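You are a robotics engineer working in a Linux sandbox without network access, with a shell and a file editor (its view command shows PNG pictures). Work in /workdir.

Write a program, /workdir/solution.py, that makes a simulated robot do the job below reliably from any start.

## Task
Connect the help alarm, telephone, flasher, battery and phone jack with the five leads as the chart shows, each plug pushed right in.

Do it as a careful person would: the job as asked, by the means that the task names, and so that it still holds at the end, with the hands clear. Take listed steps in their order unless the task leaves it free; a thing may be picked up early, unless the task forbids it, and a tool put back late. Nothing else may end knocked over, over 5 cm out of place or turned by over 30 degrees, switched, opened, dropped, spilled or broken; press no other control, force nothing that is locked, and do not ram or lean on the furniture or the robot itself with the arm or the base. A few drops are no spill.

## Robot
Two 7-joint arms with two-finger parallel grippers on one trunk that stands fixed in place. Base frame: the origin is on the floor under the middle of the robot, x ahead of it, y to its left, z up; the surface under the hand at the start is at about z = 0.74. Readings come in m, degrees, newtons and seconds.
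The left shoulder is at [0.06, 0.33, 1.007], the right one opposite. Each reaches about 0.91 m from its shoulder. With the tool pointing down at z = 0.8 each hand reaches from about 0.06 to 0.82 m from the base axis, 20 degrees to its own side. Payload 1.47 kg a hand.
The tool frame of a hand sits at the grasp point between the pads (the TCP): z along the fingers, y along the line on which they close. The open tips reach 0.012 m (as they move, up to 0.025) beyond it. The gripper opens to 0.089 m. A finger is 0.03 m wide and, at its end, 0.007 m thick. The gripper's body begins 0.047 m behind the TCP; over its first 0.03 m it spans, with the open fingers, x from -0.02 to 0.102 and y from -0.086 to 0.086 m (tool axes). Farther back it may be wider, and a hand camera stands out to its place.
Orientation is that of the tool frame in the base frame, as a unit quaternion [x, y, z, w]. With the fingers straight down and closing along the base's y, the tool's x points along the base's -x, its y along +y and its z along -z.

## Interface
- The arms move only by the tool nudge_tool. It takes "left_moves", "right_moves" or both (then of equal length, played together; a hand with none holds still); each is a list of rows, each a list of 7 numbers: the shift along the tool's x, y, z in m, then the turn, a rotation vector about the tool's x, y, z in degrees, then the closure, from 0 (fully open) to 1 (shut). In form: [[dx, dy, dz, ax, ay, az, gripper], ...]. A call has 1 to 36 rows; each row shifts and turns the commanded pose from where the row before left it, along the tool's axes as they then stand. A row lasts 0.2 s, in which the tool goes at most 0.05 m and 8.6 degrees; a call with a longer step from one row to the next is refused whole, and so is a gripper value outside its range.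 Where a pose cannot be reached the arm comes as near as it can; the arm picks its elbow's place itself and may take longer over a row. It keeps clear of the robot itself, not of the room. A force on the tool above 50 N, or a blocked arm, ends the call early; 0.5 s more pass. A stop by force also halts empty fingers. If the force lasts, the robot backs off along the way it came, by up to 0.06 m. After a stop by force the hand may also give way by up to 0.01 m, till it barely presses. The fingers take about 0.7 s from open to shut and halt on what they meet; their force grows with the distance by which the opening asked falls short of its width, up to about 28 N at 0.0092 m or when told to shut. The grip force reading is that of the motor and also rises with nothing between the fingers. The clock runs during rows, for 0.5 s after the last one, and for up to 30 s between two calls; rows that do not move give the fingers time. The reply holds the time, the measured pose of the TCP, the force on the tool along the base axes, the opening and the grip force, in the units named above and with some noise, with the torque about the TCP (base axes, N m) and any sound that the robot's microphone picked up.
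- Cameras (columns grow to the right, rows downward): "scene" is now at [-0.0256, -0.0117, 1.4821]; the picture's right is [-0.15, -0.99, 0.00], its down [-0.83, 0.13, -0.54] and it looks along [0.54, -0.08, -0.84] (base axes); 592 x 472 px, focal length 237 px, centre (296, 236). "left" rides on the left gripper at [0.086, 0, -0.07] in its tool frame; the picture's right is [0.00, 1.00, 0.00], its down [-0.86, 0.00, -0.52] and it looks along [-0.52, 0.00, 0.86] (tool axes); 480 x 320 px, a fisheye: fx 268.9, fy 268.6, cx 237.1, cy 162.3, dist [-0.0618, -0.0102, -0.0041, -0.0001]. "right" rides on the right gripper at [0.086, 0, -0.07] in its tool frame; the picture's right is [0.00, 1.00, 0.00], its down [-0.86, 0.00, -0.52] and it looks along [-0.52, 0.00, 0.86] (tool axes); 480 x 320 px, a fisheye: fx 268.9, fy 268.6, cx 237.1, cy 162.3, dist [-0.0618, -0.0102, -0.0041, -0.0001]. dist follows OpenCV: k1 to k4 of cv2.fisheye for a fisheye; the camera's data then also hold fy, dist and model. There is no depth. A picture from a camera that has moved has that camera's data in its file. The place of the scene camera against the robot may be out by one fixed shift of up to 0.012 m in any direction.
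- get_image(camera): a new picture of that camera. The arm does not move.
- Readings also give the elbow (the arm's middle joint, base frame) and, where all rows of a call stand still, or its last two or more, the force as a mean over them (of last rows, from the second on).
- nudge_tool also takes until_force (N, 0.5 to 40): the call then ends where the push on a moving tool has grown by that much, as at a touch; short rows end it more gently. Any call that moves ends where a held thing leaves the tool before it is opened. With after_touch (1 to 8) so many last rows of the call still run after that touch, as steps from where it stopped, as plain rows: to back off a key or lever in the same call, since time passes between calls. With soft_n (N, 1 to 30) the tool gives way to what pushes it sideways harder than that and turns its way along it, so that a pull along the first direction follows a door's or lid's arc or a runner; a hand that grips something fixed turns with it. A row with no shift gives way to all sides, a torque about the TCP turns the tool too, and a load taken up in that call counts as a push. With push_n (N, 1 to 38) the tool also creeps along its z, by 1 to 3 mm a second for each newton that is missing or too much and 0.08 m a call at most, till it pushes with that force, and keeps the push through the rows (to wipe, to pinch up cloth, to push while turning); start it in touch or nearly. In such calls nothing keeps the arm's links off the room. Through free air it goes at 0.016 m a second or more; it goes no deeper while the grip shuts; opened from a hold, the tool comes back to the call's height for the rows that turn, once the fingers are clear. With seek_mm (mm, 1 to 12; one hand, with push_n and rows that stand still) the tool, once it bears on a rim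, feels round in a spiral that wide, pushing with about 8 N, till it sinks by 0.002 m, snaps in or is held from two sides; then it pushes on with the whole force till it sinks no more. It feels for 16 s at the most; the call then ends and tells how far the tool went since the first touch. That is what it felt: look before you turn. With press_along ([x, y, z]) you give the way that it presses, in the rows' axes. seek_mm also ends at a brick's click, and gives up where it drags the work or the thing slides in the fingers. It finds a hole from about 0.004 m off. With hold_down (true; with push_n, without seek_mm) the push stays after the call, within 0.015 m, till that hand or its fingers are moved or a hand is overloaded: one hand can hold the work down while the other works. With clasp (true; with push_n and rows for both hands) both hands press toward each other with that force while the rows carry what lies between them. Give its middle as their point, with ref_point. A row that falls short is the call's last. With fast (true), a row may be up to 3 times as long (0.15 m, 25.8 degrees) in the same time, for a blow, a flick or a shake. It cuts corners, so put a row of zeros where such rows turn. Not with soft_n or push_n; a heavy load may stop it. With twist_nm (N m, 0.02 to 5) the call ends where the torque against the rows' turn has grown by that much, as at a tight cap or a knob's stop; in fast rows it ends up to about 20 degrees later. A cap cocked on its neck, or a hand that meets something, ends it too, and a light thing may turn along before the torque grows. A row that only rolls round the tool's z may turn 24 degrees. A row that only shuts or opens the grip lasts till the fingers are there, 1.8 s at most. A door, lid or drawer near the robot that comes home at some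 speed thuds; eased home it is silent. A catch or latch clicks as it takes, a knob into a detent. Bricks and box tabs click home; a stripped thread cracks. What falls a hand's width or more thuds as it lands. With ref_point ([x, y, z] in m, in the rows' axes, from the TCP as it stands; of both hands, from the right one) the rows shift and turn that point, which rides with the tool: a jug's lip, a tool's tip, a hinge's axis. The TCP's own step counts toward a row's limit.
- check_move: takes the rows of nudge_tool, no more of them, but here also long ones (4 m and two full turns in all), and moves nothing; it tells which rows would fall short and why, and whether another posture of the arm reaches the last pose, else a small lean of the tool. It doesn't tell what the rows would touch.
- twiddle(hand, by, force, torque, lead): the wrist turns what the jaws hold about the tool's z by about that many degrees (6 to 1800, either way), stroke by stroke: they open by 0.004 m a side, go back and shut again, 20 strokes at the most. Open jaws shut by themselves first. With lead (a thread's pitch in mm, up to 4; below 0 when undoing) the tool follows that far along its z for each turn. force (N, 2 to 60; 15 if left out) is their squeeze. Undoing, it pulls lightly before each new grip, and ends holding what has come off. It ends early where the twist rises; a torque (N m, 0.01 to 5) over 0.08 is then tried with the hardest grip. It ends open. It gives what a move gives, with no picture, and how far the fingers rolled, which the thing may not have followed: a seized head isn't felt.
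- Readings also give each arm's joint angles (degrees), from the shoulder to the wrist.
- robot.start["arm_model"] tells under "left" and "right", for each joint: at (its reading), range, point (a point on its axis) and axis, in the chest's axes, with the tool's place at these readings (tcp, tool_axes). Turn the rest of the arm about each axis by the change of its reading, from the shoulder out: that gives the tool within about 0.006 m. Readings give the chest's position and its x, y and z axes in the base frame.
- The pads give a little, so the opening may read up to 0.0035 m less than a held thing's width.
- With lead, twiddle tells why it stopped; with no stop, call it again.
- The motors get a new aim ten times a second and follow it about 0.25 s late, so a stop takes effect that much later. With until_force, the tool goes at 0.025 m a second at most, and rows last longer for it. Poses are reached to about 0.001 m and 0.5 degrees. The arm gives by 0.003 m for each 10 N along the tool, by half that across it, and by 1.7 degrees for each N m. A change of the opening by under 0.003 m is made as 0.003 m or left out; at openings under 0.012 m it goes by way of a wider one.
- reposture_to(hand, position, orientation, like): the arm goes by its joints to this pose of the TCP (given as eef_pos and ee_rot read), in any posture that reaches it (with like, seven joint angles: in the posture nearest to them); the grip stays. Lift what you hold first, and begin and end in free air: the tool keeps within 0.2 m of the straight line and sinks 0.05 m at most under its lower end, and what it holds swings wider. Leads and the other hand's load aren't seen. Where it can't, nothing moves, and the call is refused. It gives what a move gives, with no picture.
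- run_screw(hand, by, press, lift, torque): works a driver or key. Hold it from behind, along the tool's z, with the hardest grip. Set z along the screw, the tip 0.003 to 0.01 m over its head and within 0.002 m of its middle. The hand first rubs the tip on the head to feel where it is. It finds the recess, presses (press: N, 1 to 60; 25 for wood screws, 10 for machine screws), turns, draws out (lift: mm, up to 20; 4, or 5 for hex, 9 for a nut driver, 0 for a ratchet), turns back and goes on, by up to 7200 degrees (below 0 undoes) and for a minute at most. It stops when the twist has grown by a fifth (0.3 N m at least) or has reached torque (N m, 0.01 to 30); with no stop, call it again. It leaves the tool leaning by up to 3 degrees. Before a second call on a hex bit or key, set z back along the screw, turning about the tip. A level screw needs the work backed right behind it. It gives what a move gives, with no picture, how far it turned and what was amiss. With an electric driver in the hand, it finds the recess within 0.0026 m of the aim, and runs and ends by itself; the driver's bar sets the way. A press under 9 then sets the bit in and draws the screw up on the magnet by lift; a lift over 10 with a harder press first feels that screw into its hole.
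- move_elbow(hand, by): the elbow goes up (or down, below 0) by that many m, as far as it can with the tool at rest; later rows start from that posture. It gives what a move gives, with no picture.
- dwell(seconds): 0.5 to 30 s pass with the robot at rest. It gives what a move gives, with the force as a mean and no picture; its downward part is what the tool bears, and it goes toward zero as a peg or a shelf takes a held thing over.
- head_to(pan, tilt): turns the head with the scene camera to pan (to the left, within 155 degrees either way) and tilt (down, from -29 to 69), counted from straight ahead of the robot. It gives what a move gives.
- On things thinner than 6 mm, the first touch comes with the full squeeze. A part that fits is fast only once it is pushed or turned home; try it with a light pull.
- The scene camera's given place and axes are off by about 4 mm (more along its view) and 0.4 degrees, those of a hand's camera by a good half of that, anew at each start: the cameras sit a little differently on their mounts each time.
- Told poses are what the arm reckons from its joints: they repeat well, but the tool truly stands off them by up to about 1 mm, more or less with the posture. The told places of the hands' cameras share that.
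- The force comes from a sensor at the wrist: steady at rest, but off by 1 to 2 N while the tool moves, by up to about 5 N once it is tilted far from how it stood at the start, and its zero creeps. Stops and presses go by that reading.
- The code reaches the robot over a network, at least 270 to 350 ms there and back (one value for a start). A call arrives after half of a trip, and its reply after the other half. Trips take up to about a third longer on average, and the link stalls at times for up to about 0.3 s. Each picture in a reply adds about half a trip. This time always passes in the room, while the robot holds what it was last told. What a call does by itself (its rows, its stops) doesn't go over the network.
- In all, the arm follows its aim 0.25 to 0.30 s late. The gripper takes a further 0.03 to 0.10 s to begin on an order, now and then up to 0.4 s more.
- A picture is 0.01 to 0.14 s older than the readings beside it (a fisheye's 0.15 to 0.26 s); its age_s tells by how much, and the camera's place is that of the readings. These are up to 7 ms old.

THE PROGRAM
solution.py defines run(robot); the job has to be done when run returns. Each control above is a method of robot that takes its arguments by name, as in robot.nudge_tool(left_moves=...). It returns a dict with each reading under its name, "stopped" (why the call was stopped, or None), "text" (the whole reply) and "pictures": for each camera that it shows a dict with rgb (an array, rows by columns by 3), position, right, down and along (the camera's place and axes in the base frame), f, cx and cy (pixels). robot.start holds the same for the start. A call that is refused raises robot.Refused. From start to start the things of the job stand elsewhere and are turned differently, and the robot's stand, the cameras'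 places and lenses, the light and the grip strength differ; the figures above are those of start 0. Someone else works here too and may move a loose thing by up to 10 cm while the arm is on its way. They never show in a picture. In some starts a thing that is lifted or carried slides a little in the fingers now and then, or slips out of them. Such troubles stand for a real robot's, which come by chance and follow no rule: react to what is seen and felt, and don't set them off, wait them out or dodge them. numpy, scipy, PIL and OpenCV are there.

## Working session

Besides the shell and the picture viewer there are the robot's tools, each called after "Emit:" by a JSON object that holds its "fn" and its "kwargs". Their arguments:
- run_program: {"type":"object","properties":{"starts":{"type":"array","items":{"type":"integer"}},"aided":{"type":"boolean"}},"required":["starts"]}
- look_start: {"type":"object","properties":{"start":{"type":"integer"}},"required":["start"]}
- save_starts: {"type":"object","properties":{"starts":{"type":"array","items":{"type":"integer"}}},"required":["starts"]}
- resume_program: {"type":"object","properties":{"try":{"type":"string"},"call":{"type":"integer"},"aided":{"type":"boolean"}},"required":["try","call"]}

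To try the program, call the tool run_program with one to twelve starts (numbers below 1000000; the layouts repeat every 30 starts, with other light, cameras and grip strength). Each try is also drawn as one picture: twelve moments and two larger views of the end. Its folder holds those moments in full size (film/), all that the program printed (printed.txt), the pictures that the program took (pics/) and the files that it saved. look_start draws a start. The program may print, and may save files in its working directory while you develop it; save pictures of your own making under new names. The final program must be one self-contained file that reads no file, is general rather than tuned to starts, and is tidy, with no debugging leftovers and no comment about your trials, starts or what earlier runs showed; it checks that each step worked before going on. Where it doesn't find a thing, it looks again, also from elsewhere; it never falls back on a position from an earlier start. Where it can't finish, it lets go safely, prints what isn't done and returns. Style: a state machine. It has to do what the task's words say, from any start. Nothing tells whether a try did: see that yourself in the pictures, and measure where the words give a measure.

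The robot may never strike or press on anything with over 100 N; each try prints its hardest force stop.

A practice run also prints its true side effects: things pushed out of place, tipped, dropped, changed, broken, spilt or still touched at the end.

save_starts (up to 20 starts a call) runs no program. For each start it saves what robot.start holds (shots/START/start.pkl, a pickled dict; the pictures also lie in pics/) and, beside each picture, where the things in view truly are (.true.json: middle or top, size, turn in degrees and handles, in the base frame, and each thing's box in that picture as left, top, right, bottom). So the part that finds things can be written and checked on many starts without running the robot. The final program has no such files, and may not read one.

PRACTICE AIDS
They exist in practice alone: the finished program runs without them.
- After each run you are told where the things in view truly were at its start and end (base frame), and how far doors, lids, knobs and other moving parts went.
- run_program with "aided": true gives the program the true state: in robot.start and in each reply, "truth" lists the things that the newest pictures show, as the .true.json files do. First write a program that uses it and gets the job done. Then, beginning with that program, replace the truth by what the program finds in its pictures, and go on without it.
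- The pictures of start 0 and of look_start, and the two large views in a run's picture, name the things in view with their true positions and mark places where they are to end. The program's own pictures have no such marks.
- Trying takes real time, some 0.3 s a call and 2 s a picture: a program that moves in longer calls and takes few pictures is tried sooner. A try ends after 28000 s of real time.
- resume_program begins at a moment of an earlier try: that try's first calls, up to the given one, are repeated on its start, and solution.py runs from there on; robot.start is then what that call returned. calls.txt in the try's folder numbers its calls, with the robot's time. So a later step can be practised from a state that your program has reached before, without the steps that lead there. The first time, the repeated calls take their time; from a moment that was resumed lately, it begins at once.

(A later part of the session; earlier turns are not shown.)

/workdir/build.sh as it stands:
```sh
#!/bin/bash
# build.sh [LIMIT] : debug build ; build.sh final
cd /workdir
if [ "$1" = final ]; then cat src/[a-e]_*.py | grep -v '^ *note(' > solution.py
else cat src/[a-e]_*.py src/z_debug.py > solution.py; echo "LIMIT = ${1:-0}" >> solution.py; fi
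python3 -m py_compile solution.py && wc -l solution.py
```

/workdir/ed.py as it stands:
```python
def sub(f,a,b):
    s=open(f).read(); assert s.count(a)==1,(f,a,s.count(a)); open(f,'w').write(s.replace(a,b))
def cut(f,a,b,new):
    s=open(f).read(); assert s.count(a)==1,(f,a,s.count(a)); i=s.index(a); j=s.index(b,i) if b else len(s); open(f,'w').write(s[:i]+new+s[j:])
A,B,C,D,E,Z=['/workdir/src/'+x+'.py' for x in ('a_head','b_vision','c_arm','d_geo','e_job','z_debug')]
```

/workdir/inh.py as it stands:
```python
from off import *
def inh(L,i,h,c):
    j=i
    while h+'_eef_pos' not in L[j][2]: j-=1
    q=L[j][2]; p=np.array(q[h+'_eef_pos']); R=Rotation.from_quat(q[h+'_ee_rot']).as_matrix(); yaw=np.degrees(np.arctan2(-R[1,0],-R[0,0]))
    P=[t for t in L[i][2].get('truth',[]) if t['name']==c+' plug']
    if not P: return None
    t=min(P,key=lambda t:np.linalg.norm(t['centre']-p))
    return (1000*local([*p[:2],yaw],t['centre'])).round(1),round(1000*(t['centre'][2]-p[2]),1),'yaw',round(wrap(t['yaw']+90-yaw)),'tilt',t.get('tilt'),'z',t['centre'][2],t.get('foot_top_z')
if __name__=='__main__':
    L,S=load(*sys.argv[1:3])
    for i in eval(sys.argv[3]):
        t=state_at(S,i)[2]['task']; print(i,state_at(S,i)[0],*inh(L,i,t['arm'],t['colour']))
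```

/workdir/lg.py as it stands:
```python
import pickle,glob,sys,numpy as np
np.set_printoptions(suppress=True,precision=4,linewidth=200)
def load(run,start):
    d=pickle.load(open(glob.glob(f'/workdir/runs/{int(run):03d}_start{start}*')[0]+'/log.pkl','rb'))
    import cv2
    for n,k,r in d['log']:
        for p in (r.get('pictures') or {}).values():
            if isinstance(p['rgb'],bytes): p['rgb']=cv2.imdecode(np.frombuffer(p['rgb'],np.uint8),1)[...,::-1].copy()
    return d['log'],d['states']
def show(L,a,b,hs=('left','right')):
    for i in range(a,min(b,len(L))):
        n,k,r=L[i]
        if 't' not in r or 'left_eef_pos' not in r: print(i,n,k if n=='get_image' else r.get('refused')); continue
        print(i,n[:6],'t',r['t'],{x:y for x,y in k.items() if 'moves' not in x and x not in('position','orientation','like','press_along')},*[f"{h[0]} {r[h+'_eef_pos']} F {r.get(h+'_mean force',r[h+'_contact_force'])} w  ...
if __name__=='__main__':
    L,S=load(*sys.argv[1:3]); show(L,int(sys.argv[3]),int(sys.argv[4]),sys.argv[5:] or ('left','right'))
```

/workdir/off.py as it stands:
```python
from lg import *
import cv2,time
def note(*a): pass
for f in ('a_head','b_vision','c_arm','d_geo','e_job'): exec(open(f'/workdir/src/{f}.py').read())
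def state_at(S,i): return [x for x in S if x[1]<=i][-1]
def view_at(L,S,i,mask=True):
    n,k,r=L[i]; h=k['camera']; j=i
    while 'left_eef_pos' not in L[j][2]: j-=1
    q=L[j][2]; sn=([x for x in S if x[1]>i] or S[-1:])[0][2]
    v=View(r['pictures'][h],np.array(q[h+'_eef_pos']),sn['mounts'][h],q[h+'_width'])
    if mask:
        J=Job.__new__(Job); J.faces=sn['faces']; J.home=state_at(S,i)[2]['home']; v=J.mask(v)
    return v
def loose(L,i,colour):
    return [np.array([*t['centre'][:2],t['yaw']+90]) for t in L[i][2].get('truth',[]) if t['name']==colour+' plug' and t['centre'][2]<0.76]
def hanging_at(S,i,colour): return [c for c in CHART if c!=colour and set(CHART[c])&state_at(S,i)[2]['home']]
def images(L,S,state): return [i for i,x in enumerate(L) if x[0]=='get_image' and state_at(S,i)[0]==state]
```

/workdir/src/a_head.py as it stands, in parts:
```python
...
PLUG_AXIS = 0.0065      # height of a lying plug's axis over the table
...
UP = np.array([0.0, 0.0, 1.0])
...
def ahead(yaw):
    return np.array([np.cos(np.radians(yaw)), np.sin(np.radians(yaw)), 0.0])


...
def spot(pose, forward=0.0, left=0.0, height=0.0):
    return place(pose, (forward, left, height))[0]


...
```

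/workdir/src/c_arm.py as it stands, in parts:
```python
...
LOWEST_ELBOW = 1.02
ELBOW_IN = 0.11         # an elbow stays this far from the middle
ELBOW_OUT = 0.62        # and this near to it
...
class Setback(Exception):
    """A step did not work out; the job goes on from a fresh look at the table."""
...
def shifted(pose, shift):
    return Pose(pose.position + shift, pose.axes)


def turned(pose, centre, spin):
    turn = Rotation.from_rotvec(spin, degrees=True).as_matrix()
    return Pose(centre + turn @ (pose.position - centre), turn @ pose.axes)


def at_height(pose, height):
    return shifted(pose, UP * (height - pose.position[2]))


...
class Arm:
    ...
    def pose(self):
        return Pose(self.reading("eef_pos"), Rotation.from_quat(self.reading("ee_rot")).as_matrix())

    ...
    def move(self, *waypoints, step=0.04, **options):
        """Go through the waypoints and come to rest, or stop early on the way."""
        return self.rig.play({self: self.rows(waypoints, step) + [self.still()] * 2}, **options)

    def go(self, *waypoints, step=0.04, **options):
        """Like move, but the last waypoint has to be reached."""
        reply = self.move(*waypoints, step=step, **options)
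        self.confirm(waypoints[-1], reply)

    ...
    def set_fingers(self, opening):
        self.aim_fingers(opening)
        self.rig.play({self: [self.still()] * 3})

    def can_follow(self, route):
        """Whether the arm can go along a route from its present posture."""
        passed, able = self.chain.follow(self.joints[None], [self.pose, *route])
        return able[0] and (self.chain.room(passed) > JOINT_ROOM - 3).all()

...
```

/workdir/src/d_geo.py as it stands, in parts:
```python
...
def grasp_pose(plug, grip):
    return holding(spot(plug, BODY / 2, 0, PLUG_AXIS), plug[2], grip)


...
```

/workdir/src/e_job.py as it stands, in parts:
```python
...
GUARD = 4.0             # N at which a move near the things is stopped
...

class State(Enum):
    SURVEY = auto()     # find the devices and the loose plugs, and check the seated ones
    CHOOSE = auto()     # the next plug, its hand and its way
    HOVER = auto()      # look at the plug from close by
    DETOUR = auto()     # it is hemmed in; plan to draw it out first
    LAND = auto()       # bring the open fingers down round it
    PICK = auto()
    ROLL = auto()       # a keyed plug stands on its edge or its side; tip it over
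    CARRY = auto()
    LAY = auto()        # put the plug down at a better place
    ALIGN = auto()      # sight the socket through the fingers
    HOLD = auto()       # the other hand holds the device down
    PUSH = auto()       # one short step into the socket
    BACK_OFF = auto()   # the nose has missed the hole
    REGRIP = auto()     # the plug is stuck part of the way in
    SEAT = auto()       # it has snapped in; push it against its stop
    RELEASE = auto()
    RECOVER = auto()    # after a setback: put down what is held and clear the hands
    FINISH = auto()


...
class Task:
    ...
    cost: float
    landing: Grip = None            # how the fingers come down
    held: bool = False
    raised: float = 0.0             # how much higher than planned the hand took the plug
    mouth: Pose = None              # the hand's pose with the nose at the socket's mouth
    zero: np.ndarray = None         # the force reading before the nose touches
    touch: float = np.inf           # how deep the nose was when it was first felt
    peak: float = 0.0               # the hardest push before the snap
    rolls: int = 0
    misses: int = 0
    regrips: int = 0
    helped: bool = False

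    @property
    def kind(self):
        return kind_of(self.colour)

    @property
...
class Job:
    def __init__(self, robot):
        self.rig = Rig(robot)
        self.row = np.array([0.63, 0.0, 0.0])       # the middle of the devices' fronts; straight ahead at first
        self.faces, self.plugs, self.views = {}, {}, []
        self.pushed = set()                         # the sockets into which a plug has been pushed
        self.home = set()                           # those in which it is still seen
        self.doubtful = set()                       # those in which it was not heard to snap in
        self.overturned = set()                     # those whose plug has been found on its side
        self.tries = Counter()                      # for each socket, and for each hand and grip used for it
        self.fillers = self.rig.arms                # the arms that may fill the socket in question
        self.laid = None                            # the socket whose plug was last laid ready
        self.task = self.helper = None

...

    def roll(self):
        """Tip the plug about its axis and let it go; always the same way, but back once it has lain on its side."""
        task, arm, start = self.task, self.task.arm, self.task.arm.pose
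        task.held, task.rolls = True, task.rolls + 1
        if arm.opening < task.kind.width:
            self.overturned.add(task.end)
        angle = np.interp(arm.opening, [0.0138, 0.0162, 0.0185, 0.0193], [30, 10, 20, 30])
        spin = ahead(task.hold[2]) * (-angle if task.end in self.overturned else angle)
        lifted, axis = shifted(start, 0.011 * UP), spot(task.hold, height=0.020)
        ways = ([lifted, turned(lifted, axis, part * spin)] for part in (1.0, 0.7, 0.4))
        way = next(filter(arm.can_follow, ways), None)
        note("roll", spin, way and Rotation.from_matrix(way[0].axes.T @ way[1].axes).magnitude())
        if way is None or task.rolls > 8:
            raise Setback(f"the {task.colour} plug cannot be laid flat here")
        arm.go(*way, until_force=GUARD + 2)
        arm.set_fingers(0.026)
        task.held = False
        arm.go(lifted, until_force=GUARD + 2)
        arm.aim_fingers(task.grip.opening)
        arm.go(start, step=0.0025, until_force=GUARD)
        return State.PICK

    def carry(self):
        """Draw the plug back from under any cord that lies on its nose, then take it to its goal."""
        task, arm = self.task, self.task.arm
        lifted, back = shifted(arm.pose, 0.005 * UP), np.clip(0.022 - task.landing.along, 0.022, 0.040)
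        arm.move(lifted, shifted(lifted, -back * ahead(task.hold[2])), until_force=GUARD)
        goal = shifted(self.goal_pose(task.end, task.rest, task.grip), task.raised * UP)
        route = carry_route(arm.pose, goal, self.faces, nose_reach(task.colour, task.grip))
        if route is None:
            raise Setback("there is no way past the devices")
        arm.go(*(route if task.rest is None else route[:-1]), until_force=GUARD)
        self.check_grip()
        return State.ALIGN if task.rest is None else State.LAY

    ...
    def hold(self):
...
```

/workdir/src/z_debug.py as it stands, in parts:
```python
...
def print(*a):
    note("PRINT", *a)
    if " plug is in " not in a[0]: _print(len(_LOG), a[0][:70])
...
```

```bash
cd /workdir; ls runs | tail -3; python3 nt.py 23 53 0 320 | grep -v "^ROLL\|^LAND\|^SURVEY\|order\|centre" | cut -c1-170 | head -130
```

```text
022_start59
022_start97
023_start53
  2 PRINT PICK: the grey plug is not between the fingers
RECOVER call 2 t 1252 real 3581
HOVER call 11 t 1276 real 3648 grey [phone jack LINE] left [ 0.416   0.2963 20.8   ] [ 0.3491  0.2412 -4.02  ] [7 0.0000 0.0010 0.0310] 1.37 [  50.  -36.  -36.  144.  -28
  15 hover [ 0.0032 -0.0008 -1.1   ]
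  15 landings [54 63 33 60 48 34 18 10 1 6 1 0 3]
  17 land [0 -0.0200 0.0010 0.0310] 0.0000
  22 grip 0.0195 0.0005
  22 roll [28.2441 10.1129  0.    ] 0.52
  28 grip 0.0200 0.0003
  28 roll [28.2441 10.1129  0.    ] 0.52
  34 grip 0.0195 0.0005
  34 roll [28.2441 10.1129  0.    ] 0.52
  40 grip 0.0195 0.0002
  40 roll [28.2441 10.1129  0.    ] 0.52
  46 grip 0.0195 0.0004
  46 roll [28.2441 10.1129  0.    ] 0.52
  52 grip 0.0200 0.0009
  52 roll [28.2441 10.1129  0.    ] 0.52
  58 grip 0.0195 0.0014
  58 roll [28.2441 10.1129  0.    ] 0.52
  64 grip 0.0200 0.0014
  64 roll [28.2441 10.1129  0.    ] 0.52
  70 grip 0.0200 0.0016
  70 roll [28.2441 10.1129  0.    ] 0.52
  70 PRINT ROLL: the grey plug cannot be laid flat here
RECOVER call 70 t 1400 real 3990
HOVER call 81 t 1422 real 4053 grey [phone jack LINE] left [ 0.4209  0.2954 18.1   ] [ 0.3632  0.2436 -4.96  ] [7 0.0000 0.0010 0.0310] 1.29 [  43.  -32.  -31.  143.  -23
  85 hover [-0.0004  0.0011  4.    ]
  85 landings [29 36 18 35 29 19 8 7 0 2 2 0 0]
  87 land [7 0.0440 0.0010 0.0310] 0.0003
  92 grip 0.0200 0.0008
  92 roll [27.7959 11.2867  0.    ] 0.52
  98 grip 0.0200 0.0007
  98 roll [27.7959 11.2867  0.    ] 0.52
  104 grip 0.0195 0.0006
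  104 roll [27.7959 11.2867  0.    ] 0.52
  110 grip 0.0200 0.0010
  110 roll [27.7959 11.2867  0.    ] 0.52
  116 grip 0.0200 0.0016
  116 roll [27.7959 11.2867  0.    ] 0.52
  122 grip 0.0200 0.0014
  122 roll [27.7959 11.2867  0.    ] 0.52
  128 grip 0.0200 0.0017
  128 roll [27.7959 11.2867  0.    ] 0.52
  134 grip 0.0200 0.0021
  134 roll [27.7959 11.2867  0.    ] 0.52
  140 grip 0.0195 0.0021
  140 roll [27.7959 11.2867  0.    ] 0.52
  140 PRINT ROLL: the grey plug cannot be laid flat here
RECOVER call 140 t 1546 real 4406
HOVER call 152 t 1575 real 4505 grey [phone jack LINE] left [ 0.46   0.249 -2.3  ] None [2 0.0000 0.0010 0.0310] 1.20 [ -99.   32.  120.  130.  -30.   68. -146.]
  156 hover [ 0.003 -0.002 -0.7  ]
  156 landings [64 75 43 73 61 40 22 16 2 9 2 0 0]
  158 land [2 0.0380 0.0010 0.0190] -0.0003
  164 grip 0.0195 -0.0000
  164 roll [29.9589 -1.5701  0.    ] 0.52
  170 grip 0.0195 0.0003
  170 roll [29.9589 -1.5701  0.    ] 0.52
  176 grip 0.0195 0.0003
  176 roll [29.9589 -1.5701  0.    ] 0.52
  182 grip 0.0195 0.0006
  182 roll [29.9589 -1.5701  0.    ] 0.52
  190 grip 0.0195 0.0014
  190 roll [29.9589 -1.5701  0.    ] 0.52
  196 grip 0.0195 0.0018
  196 roll [29.9589 -1.5701  0.    ] 0.52
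  202 grip 0.0195 0.0019
  202 roll [29.9589 -1.5701  0.    ] 0.52
  208 grip 0.0195 0.0024
  208 roll [29.9589 -1.5701  0.    ] 0.52
  214 grip 0.0195 0.0018
  214 roll [29.9589 -1.5701  0.    ] 0.52
  214 PRINT ROLL: the grey plug cannot be laid flat here
RECOVER call 214 t 1691 real 4867
HOVER call 226 t 1722 real 4971 grey [phone jack LINE] left [0.466  0.2919 1.8   ] None [2 0.0000 0.0010 0.0310] 1.15 [-105.   32.  120.  131.  -30.   68. -148.]
  230 hover [ 0.003  -0.0023 -1.6   ]
  230 landings [62 75 41 69 57 37 20 13 0 8 0 0 2]
  232 land [2 0.0440 0.0010 0.0310] -0.0006
  237 grip 0.0195 -0.0009
  237 roll [29.9998  0.1047  0.    ] 0.52
  243 grip 0.0195 -0.0007
  243 roll [29.9998  0.1047  0.    ] 0.52
  249 grip 0.0195 -0.0011
  249 roll [29.9998  0.1047  0.    ] 0.52
  255 grip 0.0195 -0.0006
  255 roll [29.9998  0.1047  0.    ] 0.52
  263 grip 0.0195 -0.0004
  263 roll [29.9998  0.1047  0.    ] 0.52
  269 grip 0.0195 -0.0003
  269 roll [29.9998  0.1047  0.    ] 0.52
  275 grip 0.0195 -0.0003
  275 roll [29.9998  0.1047  0.    ] 0.52
  281 grip 0.0195 0.0003
  281 roll [29.9998  0.1047  0.    ] 0.52
  287 grip 0.0195 0.0004
  287 roll [29.9998  0.1047  0.    ] 0.52
  287 PRINT ROLL: the grey plug cannot be laid flat here
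RECOVER call 287 t 1839 real 5284
HOVER call 299 t 1870 real 5374 grey [phone jack LINE] left [ 0.4592  0.2344 -9.7   ] None [2 0.0000 0.0010 0.0310] 1.06 [ 117.   39. -116.  129.   37.   72.  154.]
  303 hover [ 0.0039 -0.0029  0.7   ]
  303 landings [57 68 36 61 49 35 21 11 0 9 0 0 0]
  305 ! nudge_tool [row 8 l changed]
  305 land [2 0.0380 0.0010 0.0190] -0.0002
  311 grip 0.0195 0.0003
  311 roll [29.6307 -4.693   0.    ] None
  311 PRINT ROLL: the grey plug cannot be laid flat here
RECOVER call 311 t 1902 real 5432
```

```bash
cd /workdir && python3 - <<'E'
from lg import *
import cv2
L,S=load(23,53)
idx=[i for i,x in enumerate(L) if x[0]=='get_image' and [s for s in S if s[1]<=i][-1][0]=='pick']
print(idx)
ims=[]
for i in [idx[k] for k in (1,2,3,5,9,11,15,19,21,29,31,39)]:
    im=cv2.cvtColor(list(L[i][2]['pictures'].values())[0]['rgb'],cv2.COLOR_RGB2BGR)[::-1,::-1][30:170,170:310]
    im=cv2.resize(np.clip(im*1.8,0,255).astype(np.uint8),None,fx=2.6,fy=2.6,interpolation=cv2.INTER_CUBIC); cv2.putText(im,str(i),(5,20),0,0.7,(0,255,255),2); ims.append(im)
    print(i,[(t['centre'],t['yaw'],t['tilt'],t['foot_top_z']) for t in L[i][2]['truth'] if t['name']=='grey plug' and t['centre'][2]<0.77])
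cv2.imwrite('v/a.png',np.vstack([np.hstack(ims[i:i+4]) for i in range(0,12,4)]))
E
```

```text
[1, 18, 20, 26, 32, 38, 44, 50, 56, 62, 68, 88, 90, 96, 102, 108, 114, 120, 126, 132, 138, 160, 162, 168, 174, 180, 186, 188, 194, 200, 206, 212, 233, 235, 241, 247, 253, 259, 261, 267, 273, 279, 285, 307, 309]
18 [([0.416, 0.296, 0.751], -69.0, 85, [0.739, 0.762])]
20 [([0.416, 0.296, 0.751], -69.0, 85, [0.739, 0.762])]
26 [([0.418, 0.294, 0.751], -76.0, 85, [0.739, 0.763])]
38 [([0.417, 0.297, 0.751], -74.0, 85, [0.739, 0.763])]
62 [([0.418, 0.295, 0.751], -76.0, 85, [0.739, 0.763])]
88 [([0.419, 0.294, 0.751], -75.0, 85, [0.739, 0.763])]
108 [([0.419, 0.295, 0.751], -73.0, 85, [0.739, 0.763])]
132 [([0.421, 0.294, 0.751], -74.0, 85, [0.739, 0.763])]
160 [([0.459, 0.248, 0.751], -97.0, 84, [0.739, 0.763])]
200 [([0.465, 0.246, 0.751], -101.0, 84, [0.739, 0.763])]
212 [([0.464, 0.249, 0.751], -100.0, 84, [0.739, 0.763])]
267 [([0.463, 0.29, 0.751], -90.0, 85, [0.739, 0.763])]
```

View /workdir/v/a.png

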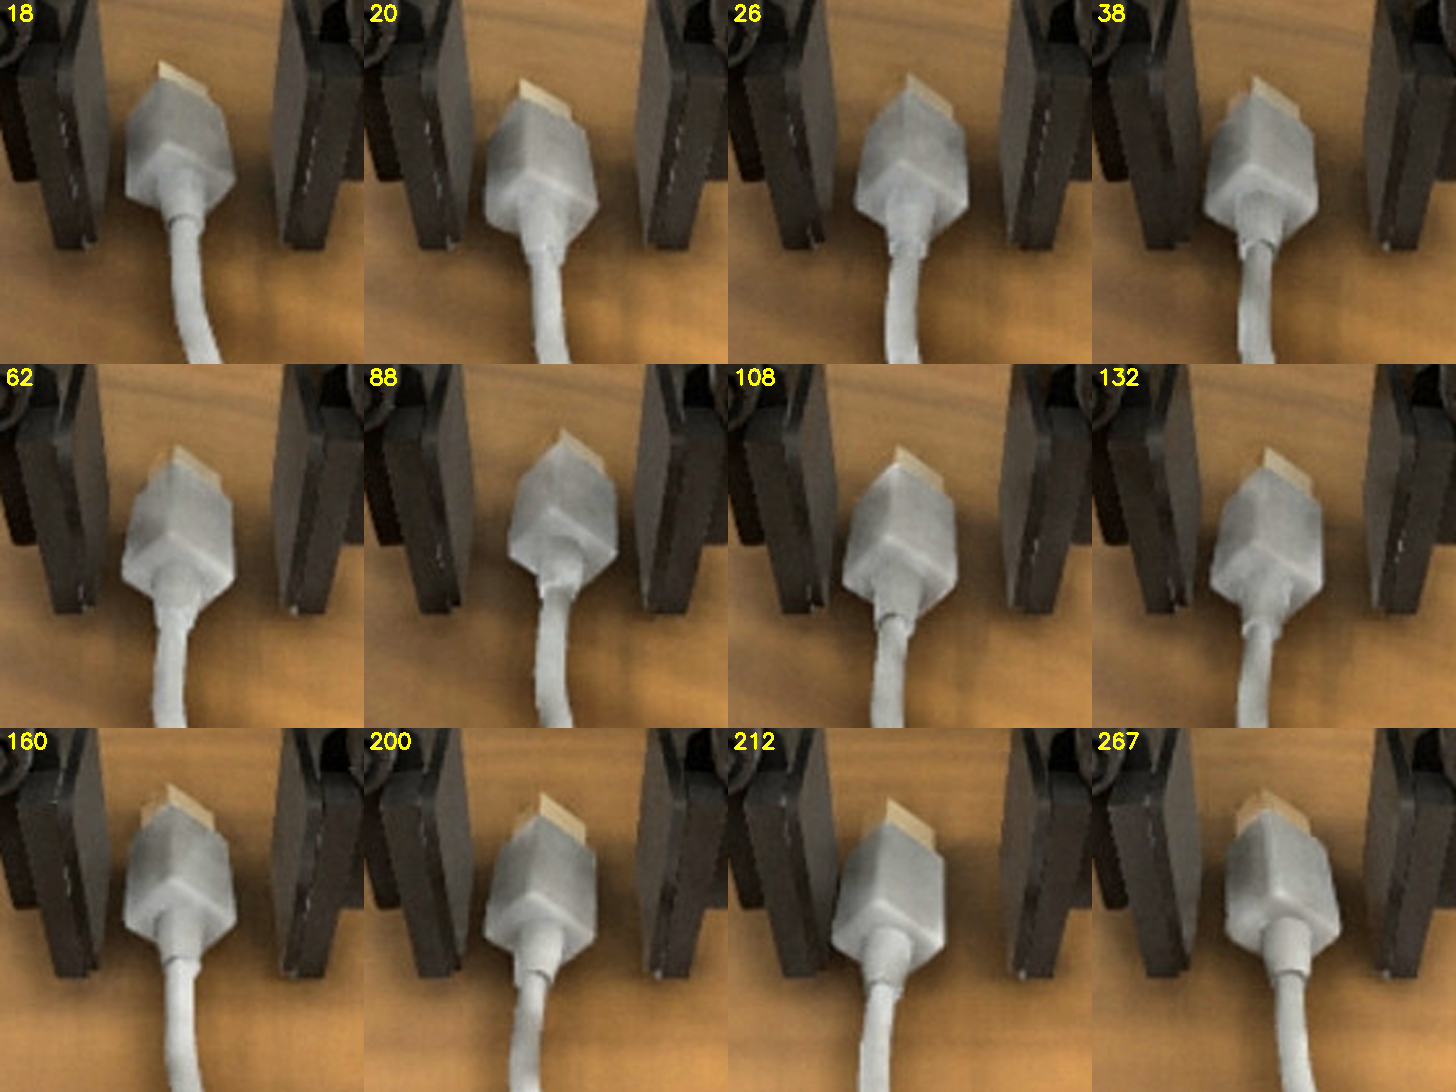

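```bash
cd /workdir && python3 - <<'E'
from ed import *
sub(E,'# a keyed plug stands on its edge or its side; tip it over','# a flat plug stands on edge; take it with the hand tipped')
sub(E,'''    rolls: int = 0
''','')
sub(E,'''        self.overturned = set()                     # those whose plug has been found on its side
''','')
sub(E,'''0.012 < arm.opening < 0.0205 \\
                and abs(arm.opening - task.kind.width) > 0.0012:''','''ON_EDGE[0][0] < arm.opening < ON_EDGE[0][-1]:''')
sub(E,'''

class State(Enum):''','''# How wide a flat plug is to the fingers when it is tipped by so many degrees.
ON_EDGE = (0.0162, 0.0185, 0.0195, 0.0205), (8, 22, 37, 40)


class State(Enum):''')
cut(E,'    def roll(self):','    def carry(self):','''    def roll(self):
        """Try the hand tipped to either side until the fingers shut on the plug's flanks, then bring it upright."""
        task, arm = self.task, self.task.arm
        angle = np.interp(arm.opening, *ON_EDGE)
        task.raised = 0.0055 * angle / 37
        lift = 0.0045 * np.sin(np.radians(2 * angle))
        upright = at_height(arm.pose, grasp_pose(task.hold, task.grip).position[2] + lift + task.raised)
        for side in (1, -1):
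            tipped = turned(upright, spot(task.hold, height=PLUG_AXIS + lift), side * angle * ahead(task.hold[2]))
            note("roll", side * angle, arm.can_follow([upright, tipped]))
            if arm.can_follow([upright, tipped]):
                arm.set_fingers(0.022)
                arm.go(upright, shifted(tipped, 0.002 * UP), until_force=GUARD + 2)
                arm.move(tipped, step=0.001, until_force=GUARD)
                arm.set_fingers(0)
                note("rolled", arm.opening, 1000 * (arm.pose.position - tipped.position), arm.force)
                if abs(arm.opening - task.kind.width) < 0.0012:
                    task.held = True
                    arm.go(shifted(tipped, 0.002 * UP), upright, until_force=GUARD + 2)
                    return State.CARRY
        arm.go(upright, until_force=GUARD + 2)
        task.held = True
        raise Setback(f"the {task.colour} plug stands on edge")

''')
E
python3 mkres.py 22 53 514 "J.first=State.PICK; J.tries[task.end]=0; globals().update(TRIES=3)"
```

```text
1914 solution.py
```

Emit:
{"fn": "resume_program", "kwargs": {"try": "022_start53", "call": 513, "aided": true}}

```text
start 53: the program ran to its end; ended at 1409 s after 55 calls; force stops 0; side effects: none; picture: runs/024_start53/film.png
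truly, at the start (base frame, m): grey lead middle [0.317, 0.114, 0.744]; grey plug middle [0.438, 0.17, 0.746], turned -87.0 degrees; grey plug middle [0.442, 0.07, 0.746], turned -88.0 degrees; blue lead middle [0.319, 0.289, 0.743]; blue plug middle [0.445, 0.33, 0.746], turned -94.0 degrees; blue plug middle [0.438, 0.23, 0.746], turned -94.0 degrees; yellow lead middle [0.344, -0.444, 0.743]; yellow plug middle [0.418, -0.334, 0.746], turned -56.0 degrees; yellow plug middle [0.474, -0.416, 0.746], turned -56.0 degrees; red lead middle [0.346, 0.036, 0.743]; red plug middle [0.456, 0.106, 0.746], turned -80.0 degrees; red plug middle [0.474, 0.008, 0.746], turned -80.0 degrees; black lead middle [0.268, -0.143, 0.743]; black plug middle [0.397, -0.125, 0.746], turned -104.0 degrees; black plug middle [0.372, -0.222, 0.746], turned -104.0 degrees; backup power pack middle [0.586, -0.233, 0.784], turned -87.0 degrees
truly, at the end (base frame, m): grey lead middle [0.344, 0.088, 0.764]; grey plug middle [0.338, 0.203, 0.749], turned -96.0 degrees; grey plug middle [0.52, 0.048, 0.776], turned -93.0 degrees; blue lead middle [0.41, 0.092, 0.757]; blue plug middle [0.538, 0.171, 0.776], turned -91.0 degrees; blue plug middle [0.517, -0.004, 0.776], turned -94.0 degrees; yellow lead middle [0.407, -0.201, 0.757]; yellow plug middle [0.514, -0.056, 0.776], turned -93.0 degrees; yellow plug middle [0.493, -0.361, 0.776], turned -95.0 degrees; red lead middle [0.436, -0.082, 0.762]; red plug middle [0.508, -0.107, 0.776], turned -96.0 degrees; red plug middle [0.491, -0.209, 0.776], turned -88.0 degrees; black lead middle [0.374, -0.34, 0.755]; black plug middle [0.494, -0.266, 0.776], turned -87.0 degrees; black plug middle [0.487, -0.417, 0.776], turned -94.0 degrees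; backup power pack middle [0.586, -0.233, 0.784], turned -87.0 degrees
2 PICK: the grey plug is not between the fingers
47 LAND: the left hand did not get where it was sent (None)
56 not done: the grey lead is not in LINE of the phone jack
home 9 calls 56 real 385
```

```bash
cd /workdir && python3 nt.py 24 53 | cut -c1-200; python3 lg.py 24 53 20 48 left | cut -c1-150; python3 inh.py 24 53 '(21,24,25,26,27,28,29)'; python3 - <<'E'
from lg import *
L,S=load(24,53)
for i in (44,45,46): print(L[i][2].get('left_joint angles'),L[i][2].get('left_ee_rot'))
print(L[46][2]['text'][:300])
E
```

```text
  2 centre [-26.3988  11.4911] 25.00 0.53 0.0121
  2 PRINT PICK: the grey plug is not between the fingers
RECOVER call 2 t 1252 real 5
SURVEY call 4 t 1264 real 30
  11 order [[grey pho 0.0124]]
HOVER call 11 t 1276 real 70 grey [phone jack LINE] left [ 0.4163  0.2963 20.8   ] [ 0.3442  0.2051 -4.98  ] [7 0.0000 0.0010 0.0310] 1.15 [  38.  -32.  -27.  144.  -20.   61. -135.]
  15 hover [0.0012 0.0023 6.2   ]
  15 landings [36 42 22 41 35 23 9 8 1 3 7 0 0]
LAND call 15 t 1298 real 109
  17 land [7 0.0440 0.0010 0.0310] 0.0006
  19 centre [ 5.722  -3.9602] -9.50 0.73 1.00
  21 centre [-0.9685  0.5472] -9.50 0.73 1.00
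  22 grip 0.0195 0.0003
ROLL call 22 t 1315 real 144
  22 roll 37.00 True
  26 rolled 0.0151 [0.1154 0.0969 0.2604] [-0.02 -0.33  0.89]
LAY call 29 t 1334 real 226
SURVEY call 33 t 1350 real 271
  40 order [[grey pho -0.98]]
HOVER call 40 t 1357 real 292 grey [phone jack LINE] left [ 0.3349  0.2024 -7.2   ] [  0.4714   0.274  -32.5   ] [7 0.0000 0.0010 0.0310] 2.25 [-31. -62.  44. 150.  40.  78. 162.]
  44 hover [0.0002 0.0014 4.7   ]
  44 landings [15 22 8 28 30 23 1 16 5 0 17 0 14]
LAND call 44 t 1376 real 323
  46 land [0 -0.0070 0.0010 0.0310] -0.0003
  47 PRINT LAND: the left hand did not get where it was sent (None)
RECOVER call 47 t 1385 real 337
SURVEY call 49 t 1396 real 355
  56 order []
FINISH call 56 t 1408 real 385
  56 PRINT not done: the grey lead is not in LINE of the phone jack
20 get_image {'camera': 'left'}
21 nudge_ t 1315.4 {} l [0.4156, 0.2932, 0.7678] F [-0.44, -0.51, 0.91] w 0.0195  
22 nudge_ t 1316.8 {} l [0.4156, 0.2932, 0.7678] F [-0.4, -0.51, 0.88] w 0.0221  
23 nudge_ t 1319.5 {'until_force': 6.0} l [0.4229, 0.2789, 0.7744] F [-0.19, -0.27, 0.61] w 0.0221  
24 nudge_ t 1321.3 {'until_force': 4.0} l [0.423, 0.279, 0.7724] F [-0.05, -0.32, 0.86] w 0.0221  
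25 nudge_ t 1323.0 {} l [0.423, 0.279, 0.7724] F [-0.02, -0.33, 0.89] w 0.0151  
26 nudge_ t 1325.4 {'until_force': 6.0} l [0.4152, 0.2929, 0.7773] F [-0.01, -0.46, 0.82] w 0.0151  
27 nudge_ t 1327.7 {'until_force': 4.0} l [0.3954, 0.2835, 0.782] F [-0.33, -0.38, 0.41] w 0.0151  
28 nudge_ t 1334.3 {'until_force': 4.0} l [0.3359, 0.2056, 0.8185] F [-0.23, -0.6, 0.35] w 0.0151  
29 nudge_ t 1336.9 {'until_force': 4.0} l [0.3353, 0.2059, 0.7867] F [-0.22, -0.47, 0.44] w 0.0151  
30 nudge_ t 1339.3 {'until_force': 3.0} l [0.3368, 0.2055, 0.7742] F [-0.66, -0.39, 1.4] w 0.0151  
31 nudge_ t 1341.2 {} l [0.3368, 0.2055, 0.7742] F [-0.58, -0.36, 1.03] w 0.0439  
32 nudge_ t 1350.2 {'until_force': 4.0} l [0.3359, 0.2048, 0.9693] F [-0.51, -0.58, 0.83] w 0.0439  
33 repost t 1351.5 {'hand': 'left'} l [0.3671, 0.172, 1.0001] F [-0.5, -0.9, 0.5] w 0.0439  
34 nudge_ t 1353.6 {} l [0.3668, 0.171, 1.0003] F [-0.38, -0.91, 0.68] w 0.0889  
35 get_image {'camera': 'left'}
36 get_image {'camera': 'right'}
37 nudge_ t 1356.7 {} l [0.3674, 0.1717, 0.9999] F [-0.49, -0.64, 0.74] w 0.0889  
38 get_image {'camera': 'left'}
39 get_image {'camera': 'right'}
40 repost t 1370.7 {'hand': 'left'} l [0.3265, 0.2029, 0.97] F [-0.2, -0.6, 1.0] w 0.0889  
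41 nudge_ t 1372.4 {} l [0.3254, 0.2038, 0.9007] F [-0.25, -0.78, 0.4] w 0.0549  
42 nudge_ t 1375.9 {'until_force': 4.0} l [0.326, 0.2041, 0.8421] F [-0.6, -0.66, 0.9] w 0.0549  
43 get_image {'camera': 'left'}
44 nudge_ t 1380.8 {'until_force': 5.0} l [0.3227, 0.2039, 0.7807] F [-0.4, -0.49, 0.66] w 0.0307  
45 nudge_ t 1383.6 {'until_force': 4.0} l [0.3221, 0.2048, 0.7657] F [-0.5, -0.34, 0.8] w 0.0307  
46 nudge_ t 1385.1 {'until_force': 5.0} l [0.3281, 0.2037, 0.7672] F [-0.5, -0.4, 0.7] w 0.0307  
47 nudge_ t 1386.5 {} l [0.328, 0.2037, 0.7672] F [-0.58, -0.42, 0.77] w 0.0307  
21 pick [1.6 0.1] -16.8 yaw -3 tilt 85 z 0.751 [0.739, 0.762]
24 roll [-0.6 16.5] -22.4 yaw -2 tilt 86 z 0.75 [0.739, 0.762]
25 roll [-0.6 16.5] -22.4 yaw 4 tilt 88 z 0.75 [0.74, 0.761]
26 roll [ 0.8 -0.3] -27.3 yaw 0 tilt 88 z 0.75 [0.742, 0.757]
27 carry [0.8 0.2] -27.0 yaw 0 tilt 88 z 0.755 [0.747, 0.762]
28 carry [ 1.1 -0.5] -27.5 yaw 0 tilt 88 z 0.791 [0.784, 0.799]
29 lay [0.7 0.2] -27.7 yaw 0 tilt 88 z 0.759 [0.752, 0.767]
[-45.2, -39.4, 81.7, 159.9, 60.3, 46.2, 160.6] [0.023, 1.0, 0.002, -0.002]
[-50.8, -53.9, 88.7, 158.6, 74.0, 57.5, 152.2] [0.024, 1.0, -0.002, -0.002]
[-50.1, -54.5, 89.0, 158.8, 75.5, 55.9, 152.6] [0.019, 1.0, 0.001, 0.016]
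t: 1385.1
left_eef_pos: [0.3281, 0.2037, 0.7672]
left_ee_rot: [0.019, 1.0, 0.001, 0.016]
left_contact_force: [-0.5, -0.4, 0.7]
left_wrist_torque: [0.04, -0.08, 0.0]
left_width: 0.0307
left_finger_force: 0.0
left_joint angles: [-50.1, -54.5, 89.0, 158.8, 75.5, 55.9, 152.6]
left_elbow: [-0.0521, 0.114
```

```bash
cd /workdir && python3 - <<'E'
import glob,pickle,os,numpy as np
out=[]
for d in sorted(glob.glob('/workdir/runs/01[0-9]*')+glob.glob('/workdir/runs/02*')):
    if not os.path.exists(d+'/log.pkl'): continue
    D=pickle.load(open(d+'/log.pkl','rb')); L=D['log']
    for h in ('left','right'):
        E=[(round(np.hypot(r[h+'_elbow'][0]+0.05,r[h+'_elbow'][1]),3),r[h+'_elbow'],d[-11:],i,r[h+'_joint angles']) for i,(n,k,r) in enumerate(L) if h+'_elbow' in r]
        out+=sorted(E)[:1]
for o in sorted(out)[:12]: print(*o)
E
grep -H "did not get where it was sent (None" runs/01[4-9]*/notes.txt runs/02*/notes.txt | cut -c1-120; python3 nt.py 23 53 311 440 | cut -c1-180 | grep -v "order\|^SURV\|^RECO"
```

```text
0.109 [-0.022, 0.1049, 1.1841] 011_start31 206 [118.9, 60.5, -135.7, 149.5, 41.4, 77.9, 148.3]
0.114 [-0.0521, 0.114, 1.178] 024_start53 46 [-50.1, -54.5, 89.0, 158.8, 75.5, 55.9, 152.6]
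0.128 [-0.046, -0.128, 1.1991] 015_start86 66 [127.5, 56.4, -132.6, 146.2, 44.0, 77.1, 128.1]
0.133 [-0.0339, 0.132, 1.2081] 022_start48 439 [-54.3, -53.7, 49.4, 143.7, 50.4, 64.1, 143.6]
0.137 [-0.0208, 0.1339, 1.2158] 022_start53 626 [123.9, 51.0, -126.8, 142.6, 49.2, 68.3, 133.6]
0.139 [-0.042, -0.1389, 1.2121] 022_start55 27 [-51.7, -53.0, 47.4, 145.8, 38.9, 71.9, 164.5]
0.144 [0.0089, 0.1319, 1.223] 023_start53 3 [116.9, 48.1, -121.8, 136.6, 44.3, 71.6, 146.7]
0.147 [-0.1169, 0.131, 1.14] 022_start59 11 [-44.5, -73.0, 18.9, 162.6, 29.0, 72.8, 145.6]
0.149 [-0.0038, 0.1419, 1.2292] 010_start34 39 [-58.0, -46.0, 60.4, 134.0, 49.7, 59.0, 151.5]
0.15 [-0.0058, 0.1431, 1.2289] 011_start34 200 [-57.2, -46.1, 60.0, 134.5, 49.7, 58.7, 151.4]
0.15 [0.0041, -0.1399, 1.229] 022_start53 66 [119.9, 45.9, -119.1, 132.6, 40.5, 75.6, 164.7]
0.158 [-0.0351, 0.1569, 1.2299] 014_start92 209 [-53.5, -50.1, 30.1, 142.1, 22.7, 84.2, 148.3]
runs/024_start53/notes.txt:  47 PRINT LAND: the left hand did not get where it was sent (None)
  311 grip 0.0195 0.0003
ROLL call 311 t 1902 real 5432
  311 roll [29.6307 -4.693   0.    ] None
  311 PRINT ROLL: the grey plug cannot be laid flat here
HOVER call 323 t 1936 real 5523 grey [phone jack LINE] left [ 0.4627  0.274  -5.5   ] None [13 0.0000 0.0010 0.0310] 1.04 [  68.  -40.  -52.  141.  -40.   59. -146.]
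  327 hover [ 0.005 -0.003 -1.5  ]
  327 landings [55 66 34 61 49 35 20 12 1 8 1 0 2]
DETOUR call 327 t 1945 real 5534
HOVER call 327 t 1945 real 5535 grey [phone jack LINE] left [ 0.4677  0.271  -7.    ] [  0.4522   0.215  -32.34  ] [0 -0.0250 0.0035 0.0180] 0.84 [-64. -39.  60. 132.  35.  74. 152
  332 hover [-0.0004 -0.0005 -0.2   ]
  332 holds [[-0.0250 0] [-0.0360 0] [-0.0480 0] [-0.0600 39] [-0.0720 78]]
LAND call 332 t 1960 real 5561
  334 ! nudge_tool [row 5 l changed]
  334 land [0 -0.0250 0.0035 0.0180] 0.0063
  334 PRINT LAND: something lies beside the grey plug
HOVER call 343 t 1990 real 5619 grey [phone jack LINE] left [ 0.4625  0.2726 -4.2   ] None [13 0.0000 0.0010 0.0310] 1.01 [  69.  -41.  -52.  141.  -41.   60. -144.]
  347 hover [0.0041 0.0009 5.5   ]
  347 landings [36 42 22 41 35 23 9 8 1 3 7 0 0]
DETOUR call 347 t 1998 real 5634
HOVER call 347 t 1998 real 5635 grey [phone jack LINE] left [0.4666 0.2735 1.3   ] [  0.4538   0.2129 -31.2   ] [0 -0.0250 0.0035 0.0180] 1.41 [-64. -40.  60. 132.  35.  74. 160.]
  352 hover [ 0.0003 -0.0045 -8.5   ]
  352 holds [[-0.0360 0] [-0.0480 0] [-0.0250 0] [-0.0600 39] [-0.0720 77]]
LAND call 352 t 2014 real 5662
  354 land [0 -0.0360 0.0008 0.0180] 0.0000
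  355 grip 0.0029 0.0000
LAY call 357 t 2032 real 5740
HOVER call 368 t 2060 real 5827 grey [phone jack LINE] left [  0.4519   0.2183 -35.5   ] None [13 0.0000 0.0010 0.0310] 1.00 [-46. -38.  51. 140.  42.  61. 127.]
  372 hover [ 0.0056 -0.0073  2.5   ]
  374 hover [0.0021 0.0044 2.3   ]
  374 landings [60 57 47 49 37 19 28 3 6 16 7 0 9]
LAND call 374 t 2076 real 5856
  376 ! nudge_tool [row 5 l changed]
  376 land [0 -0.0270 0.0010 0.0170] 0.0095
  376 PRINT LAND: something lies beside the grey plug
HOVER call 385 t 2106 real 5921 grey [phone jack LINE] left [  0.4548   0.2184 -33.7   ] None [13 0.0000 0.0010 0.0310] 1.00 [-46. -37.  51. 139.  41.  61. 129.]
  389 hover [ 0.0068 -0.0028  4.2   ]
  389 landings [63 55 49 45 33 19 35 2 2 23 6 0 19]
DETOUR call 389 t 2119 real 5946
HOVER call 389 t 2119 real 5947 grey [phone jack LINE] left [  0.4616   0.2157 -29.5   ] [  0.4709   0.2742 -32.8   ] [0 -0.0250 0.0035 0.0180] 0.70 [-56. -36.  60. 131.  32.  72. 
  394 hover [-0.0038 -0.0022 -3.5   ]
  394 holds [[-0.0480 0] [-0.0250 5] [-0.0360 0] [-0.0600 53] [-0.0720 88]]
  394 PRINT HOVER: the grey plug is out of reach
HOVER call 402 t 2144 real 5996 grey [phone jack LINE] left [  0.4552   0.2177 -33.6   ] None [13 0.0000 0.0010 0.0310] 1.00 [-46. -37.  52. 139.  41.  61. 129.]
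  406 hover [ 0.0019 -0.0046 -2.8   ]
  406 landings [83 98 55 94 77 52 29 25 17 11 2 1 6]
DETOUR call 406 t 2158 real 6019
HOVER call 406 t 2158 real 6020 grey [phone jack LINE] left [  0.4571   0.2131 -36.4   ] [  0.4707   0.2742 -33.04  ] [0 -0.0250 0.0035 0.0180] 0.69 [ 10. -16.   5. 133.   1.  63. 
  411 hover [0.003  0.0037 7.1   ]
  411 holds [[-0.0480 0] [-0.0360 0] [-0.0600 44] [-0.0250 8] [-0.0720 79]]
  411 PRINT HOVER: the grey plug is out of reach
HOVER call 419 t 2184 real 6070 grey [phone jack LINE] left [  0.4553   0.2178 -36.1   ] None [13 0.0000 0.0010 0.0310] 1.00 [-46. -37.  51. 139.  41.  61. 126.]
  423 hover [ 0.0007 -0.0043  0.1   ]
  423 landings [80 100 52 102 88 65 28 37 25 10 13 1 6]
DETOUR call 423 t 2198 real 6092
HOVER call 423 t 2198 real 6093 grey [phone jack LINE] left [  0.456    0.2135 -36.    ] [  0.4713   0.2739 -32.5   ] [0 -0.0250 0.0035 0.0180] 0.70 [-54. -35.  58. 132.  31.  72. 
  428 hover [0.0043 0.0032 7.9   ]
  428 holds [[-0.0480 0] [-0.0360 0] [-0.0600 42] [-0.0720 81] [-0.0250 5]]
  428 PRINT HOVER: the grey plug is out of reach
FINISH call 436 t 2222 real 6143
  436 PRINT not done: the grey lead is not in LINE of the phone jack
```

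```bash
cd /workdir && sed -i 's/^ELBOW_IN = 0.11  /ELBOW_IN = 0.125 /' src/c_arm.py && sed -i 's/task.raised = 0.0055 \* angle \/ 37/task.raised = 0.00015 * angle/' src/e_job.py && python3 st12.py; python3 mkres.py 22 53 514 "J.first=State.PICK; J.tries[task.end]=0; globals().update(TRIES=7)"
```

```text
1 00100000 00100000 gLI:L yBE:R(2,0)> yBE:R kPO:R k5 :R r12:R rPO:R bPH:L gLI:R(2,0)> bLI:L 11s
2  00000000 gLI:L yBE:R kPO:R k5 :R r12:R rPO:R yBE:R bPH:L(2,0) bLI:L(13,0) gLI:L 3s
3  00000000 gLI:L yBE:R kPO:R k5 :R r12:R rPO:R yBE:R bPH:L bLI:L gLI:L 5s
4  00000000 yBE:R gLI:L yBE:R kPO:R r12:R k5 :R rPO:R bPH:L gLI:L> bLI:L> 17s
5  00000000 yBE:R r12:R yBE:R kPO:R k5 :R rPO:R gLI:L bPH:L> bLI:L gLI:L 5s
6  00000000 bLI:L yBE:R(0,-36)> kPO:R k5 :R r12:R rPO:R bPH:R gLI:L gLI:R yBE:R 5s
11  00000000 yBE:R kPO:R k5 :R r12:R yBE:L rPO:L gLI:L bPH:L bLI:L> gLI:L> 4s
19  00000000 yBE:R kPO:R k5 :R yBE:R> r12:R rPO:R gLI:L bPH:L bLI:L> gLI:L 4s
21  00000000 kPO:R k5 :R r12:R! rPO:R gLI:L yBE:R yBE:R bPH:L gLI:L> bLI:L 7s
26  00000000 gLI:R(2,0)> bLI:L yBE:R> yBE:R kPO:R k5 :R r12:R rPO:L bPH:L gLI:L 10s
27  00000000 yBE:R kPO:R k5 :R r12:R gLI:L rPO:L yBE:R bPH:L(0,-25)> gLI:L> bLI:L 8s
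28  00000000 r12:R yBE:R> yBE:R kPO:R(13,0) k5 :R rPO:R gLI:L bPH:L bLI:L gLI:L 10s
1914 solution.py
```

Emit:
{"fn": "resume_program", "kwargs": {"try": "022_start53", "call": 513, "aided": true}}

```text
start 53: the program ran to its end; ended at 1698 s after 169 calls; force stops 0; side effects: none; picture: runs/025_start53/film.png
truly, at the start (base frame, m): grey lead middle [0.317, 0.114, 0.744]; grey plug middle [0.438, 0.17, 0.746], turned -87.0 degrees; grey plug middle [0.442, 0.07, 0.746], turned -88.0 degrees; blue lead middle [0.319, 0.289, 0.743]; blue plug middle [0.445, 0.33, 0.746], turned -94.0 degrees; blue plug middle [0.438, 0.23, 0.746], turned -94.0 degrees; yellow lead middle [0.344, -0.444, 0.743]; yellow plug middle [0.418, -0.334, 0.746], turned -56.0 degrees; yellow plug middle [0.474, -0.416, 0.746], turned -56.0 degrees; red lead middle [0.346, 0.036, 0.743]; red plug middle [0.456, 0.106, 0.746], turned -80.0 degrees; red plug middle [0.474, 0.008, 0.746], turned -80.0 degrees; black lead middle [0.268, -0.143, 0.743]; black plug middle [0.397, -0.125, 0.746], turned -104.0 degrees; black plug middle [0.372, -0.222, 0.746], turned -104.0 degrees; backup power pack middle [0.586, -0.233, 0.784], turned -87.0 degrees
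truly, at the end (base frame, m): grey lead middle [0.354, 0.109, 0.755]; grey plug middle [0.35, 0.24, 0.751], turned -100.0 degrees; grey plug middle [0.52, 0.047, 0.776], turned -93.0 degrees; blue lead middle [0.41, 0.092, 0.757]; blue plug middle [0.538, 0.171, 0.776], turned -91.0 degrees; blue plug middle [0.517, -0.004, 0.776], turned -94.0 degrees; yellow lead middle [0.407, -0.201, 0.757]; yellow plug middle [0.514, -0.056, 0.776], turned -93.0 degrees; yellow plug middle [0.493, -0.361, 0.776], turned -95.0 degrees; red lead middle [0.436, -0.082, 0.762]; red plug middle [0.508, -0.107, 0.776], turned -96.0 degrees; red plug middle [0.491, -0.209, 0.776], turned -88.0 degrees; black lead middle [0.374, -0.34, 0.755]; black plug middle [0.494, -0.266, 0.776], turned -87.0 degrees; black plug middle [0.487, -0.417, 0.776], turned -94.0 degrees; backup power pack middle [0.586, -0.233, 0.784], turned -87.0 degrees
2 PICK: the grey plug is not between the fingers
53 ROLL: the grey plug stands on edge
82 ROLL: the left hand did not get where it was sent (stopped in row 3 (l
107 ROLL: the grey plug stands on edge
161 ROLL: the left hand did not get where it was sent (stopped in row 3 (l
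170 not done: the grey lead is not in LINE of the phone jack
home 9 calls 170 real 1091
```

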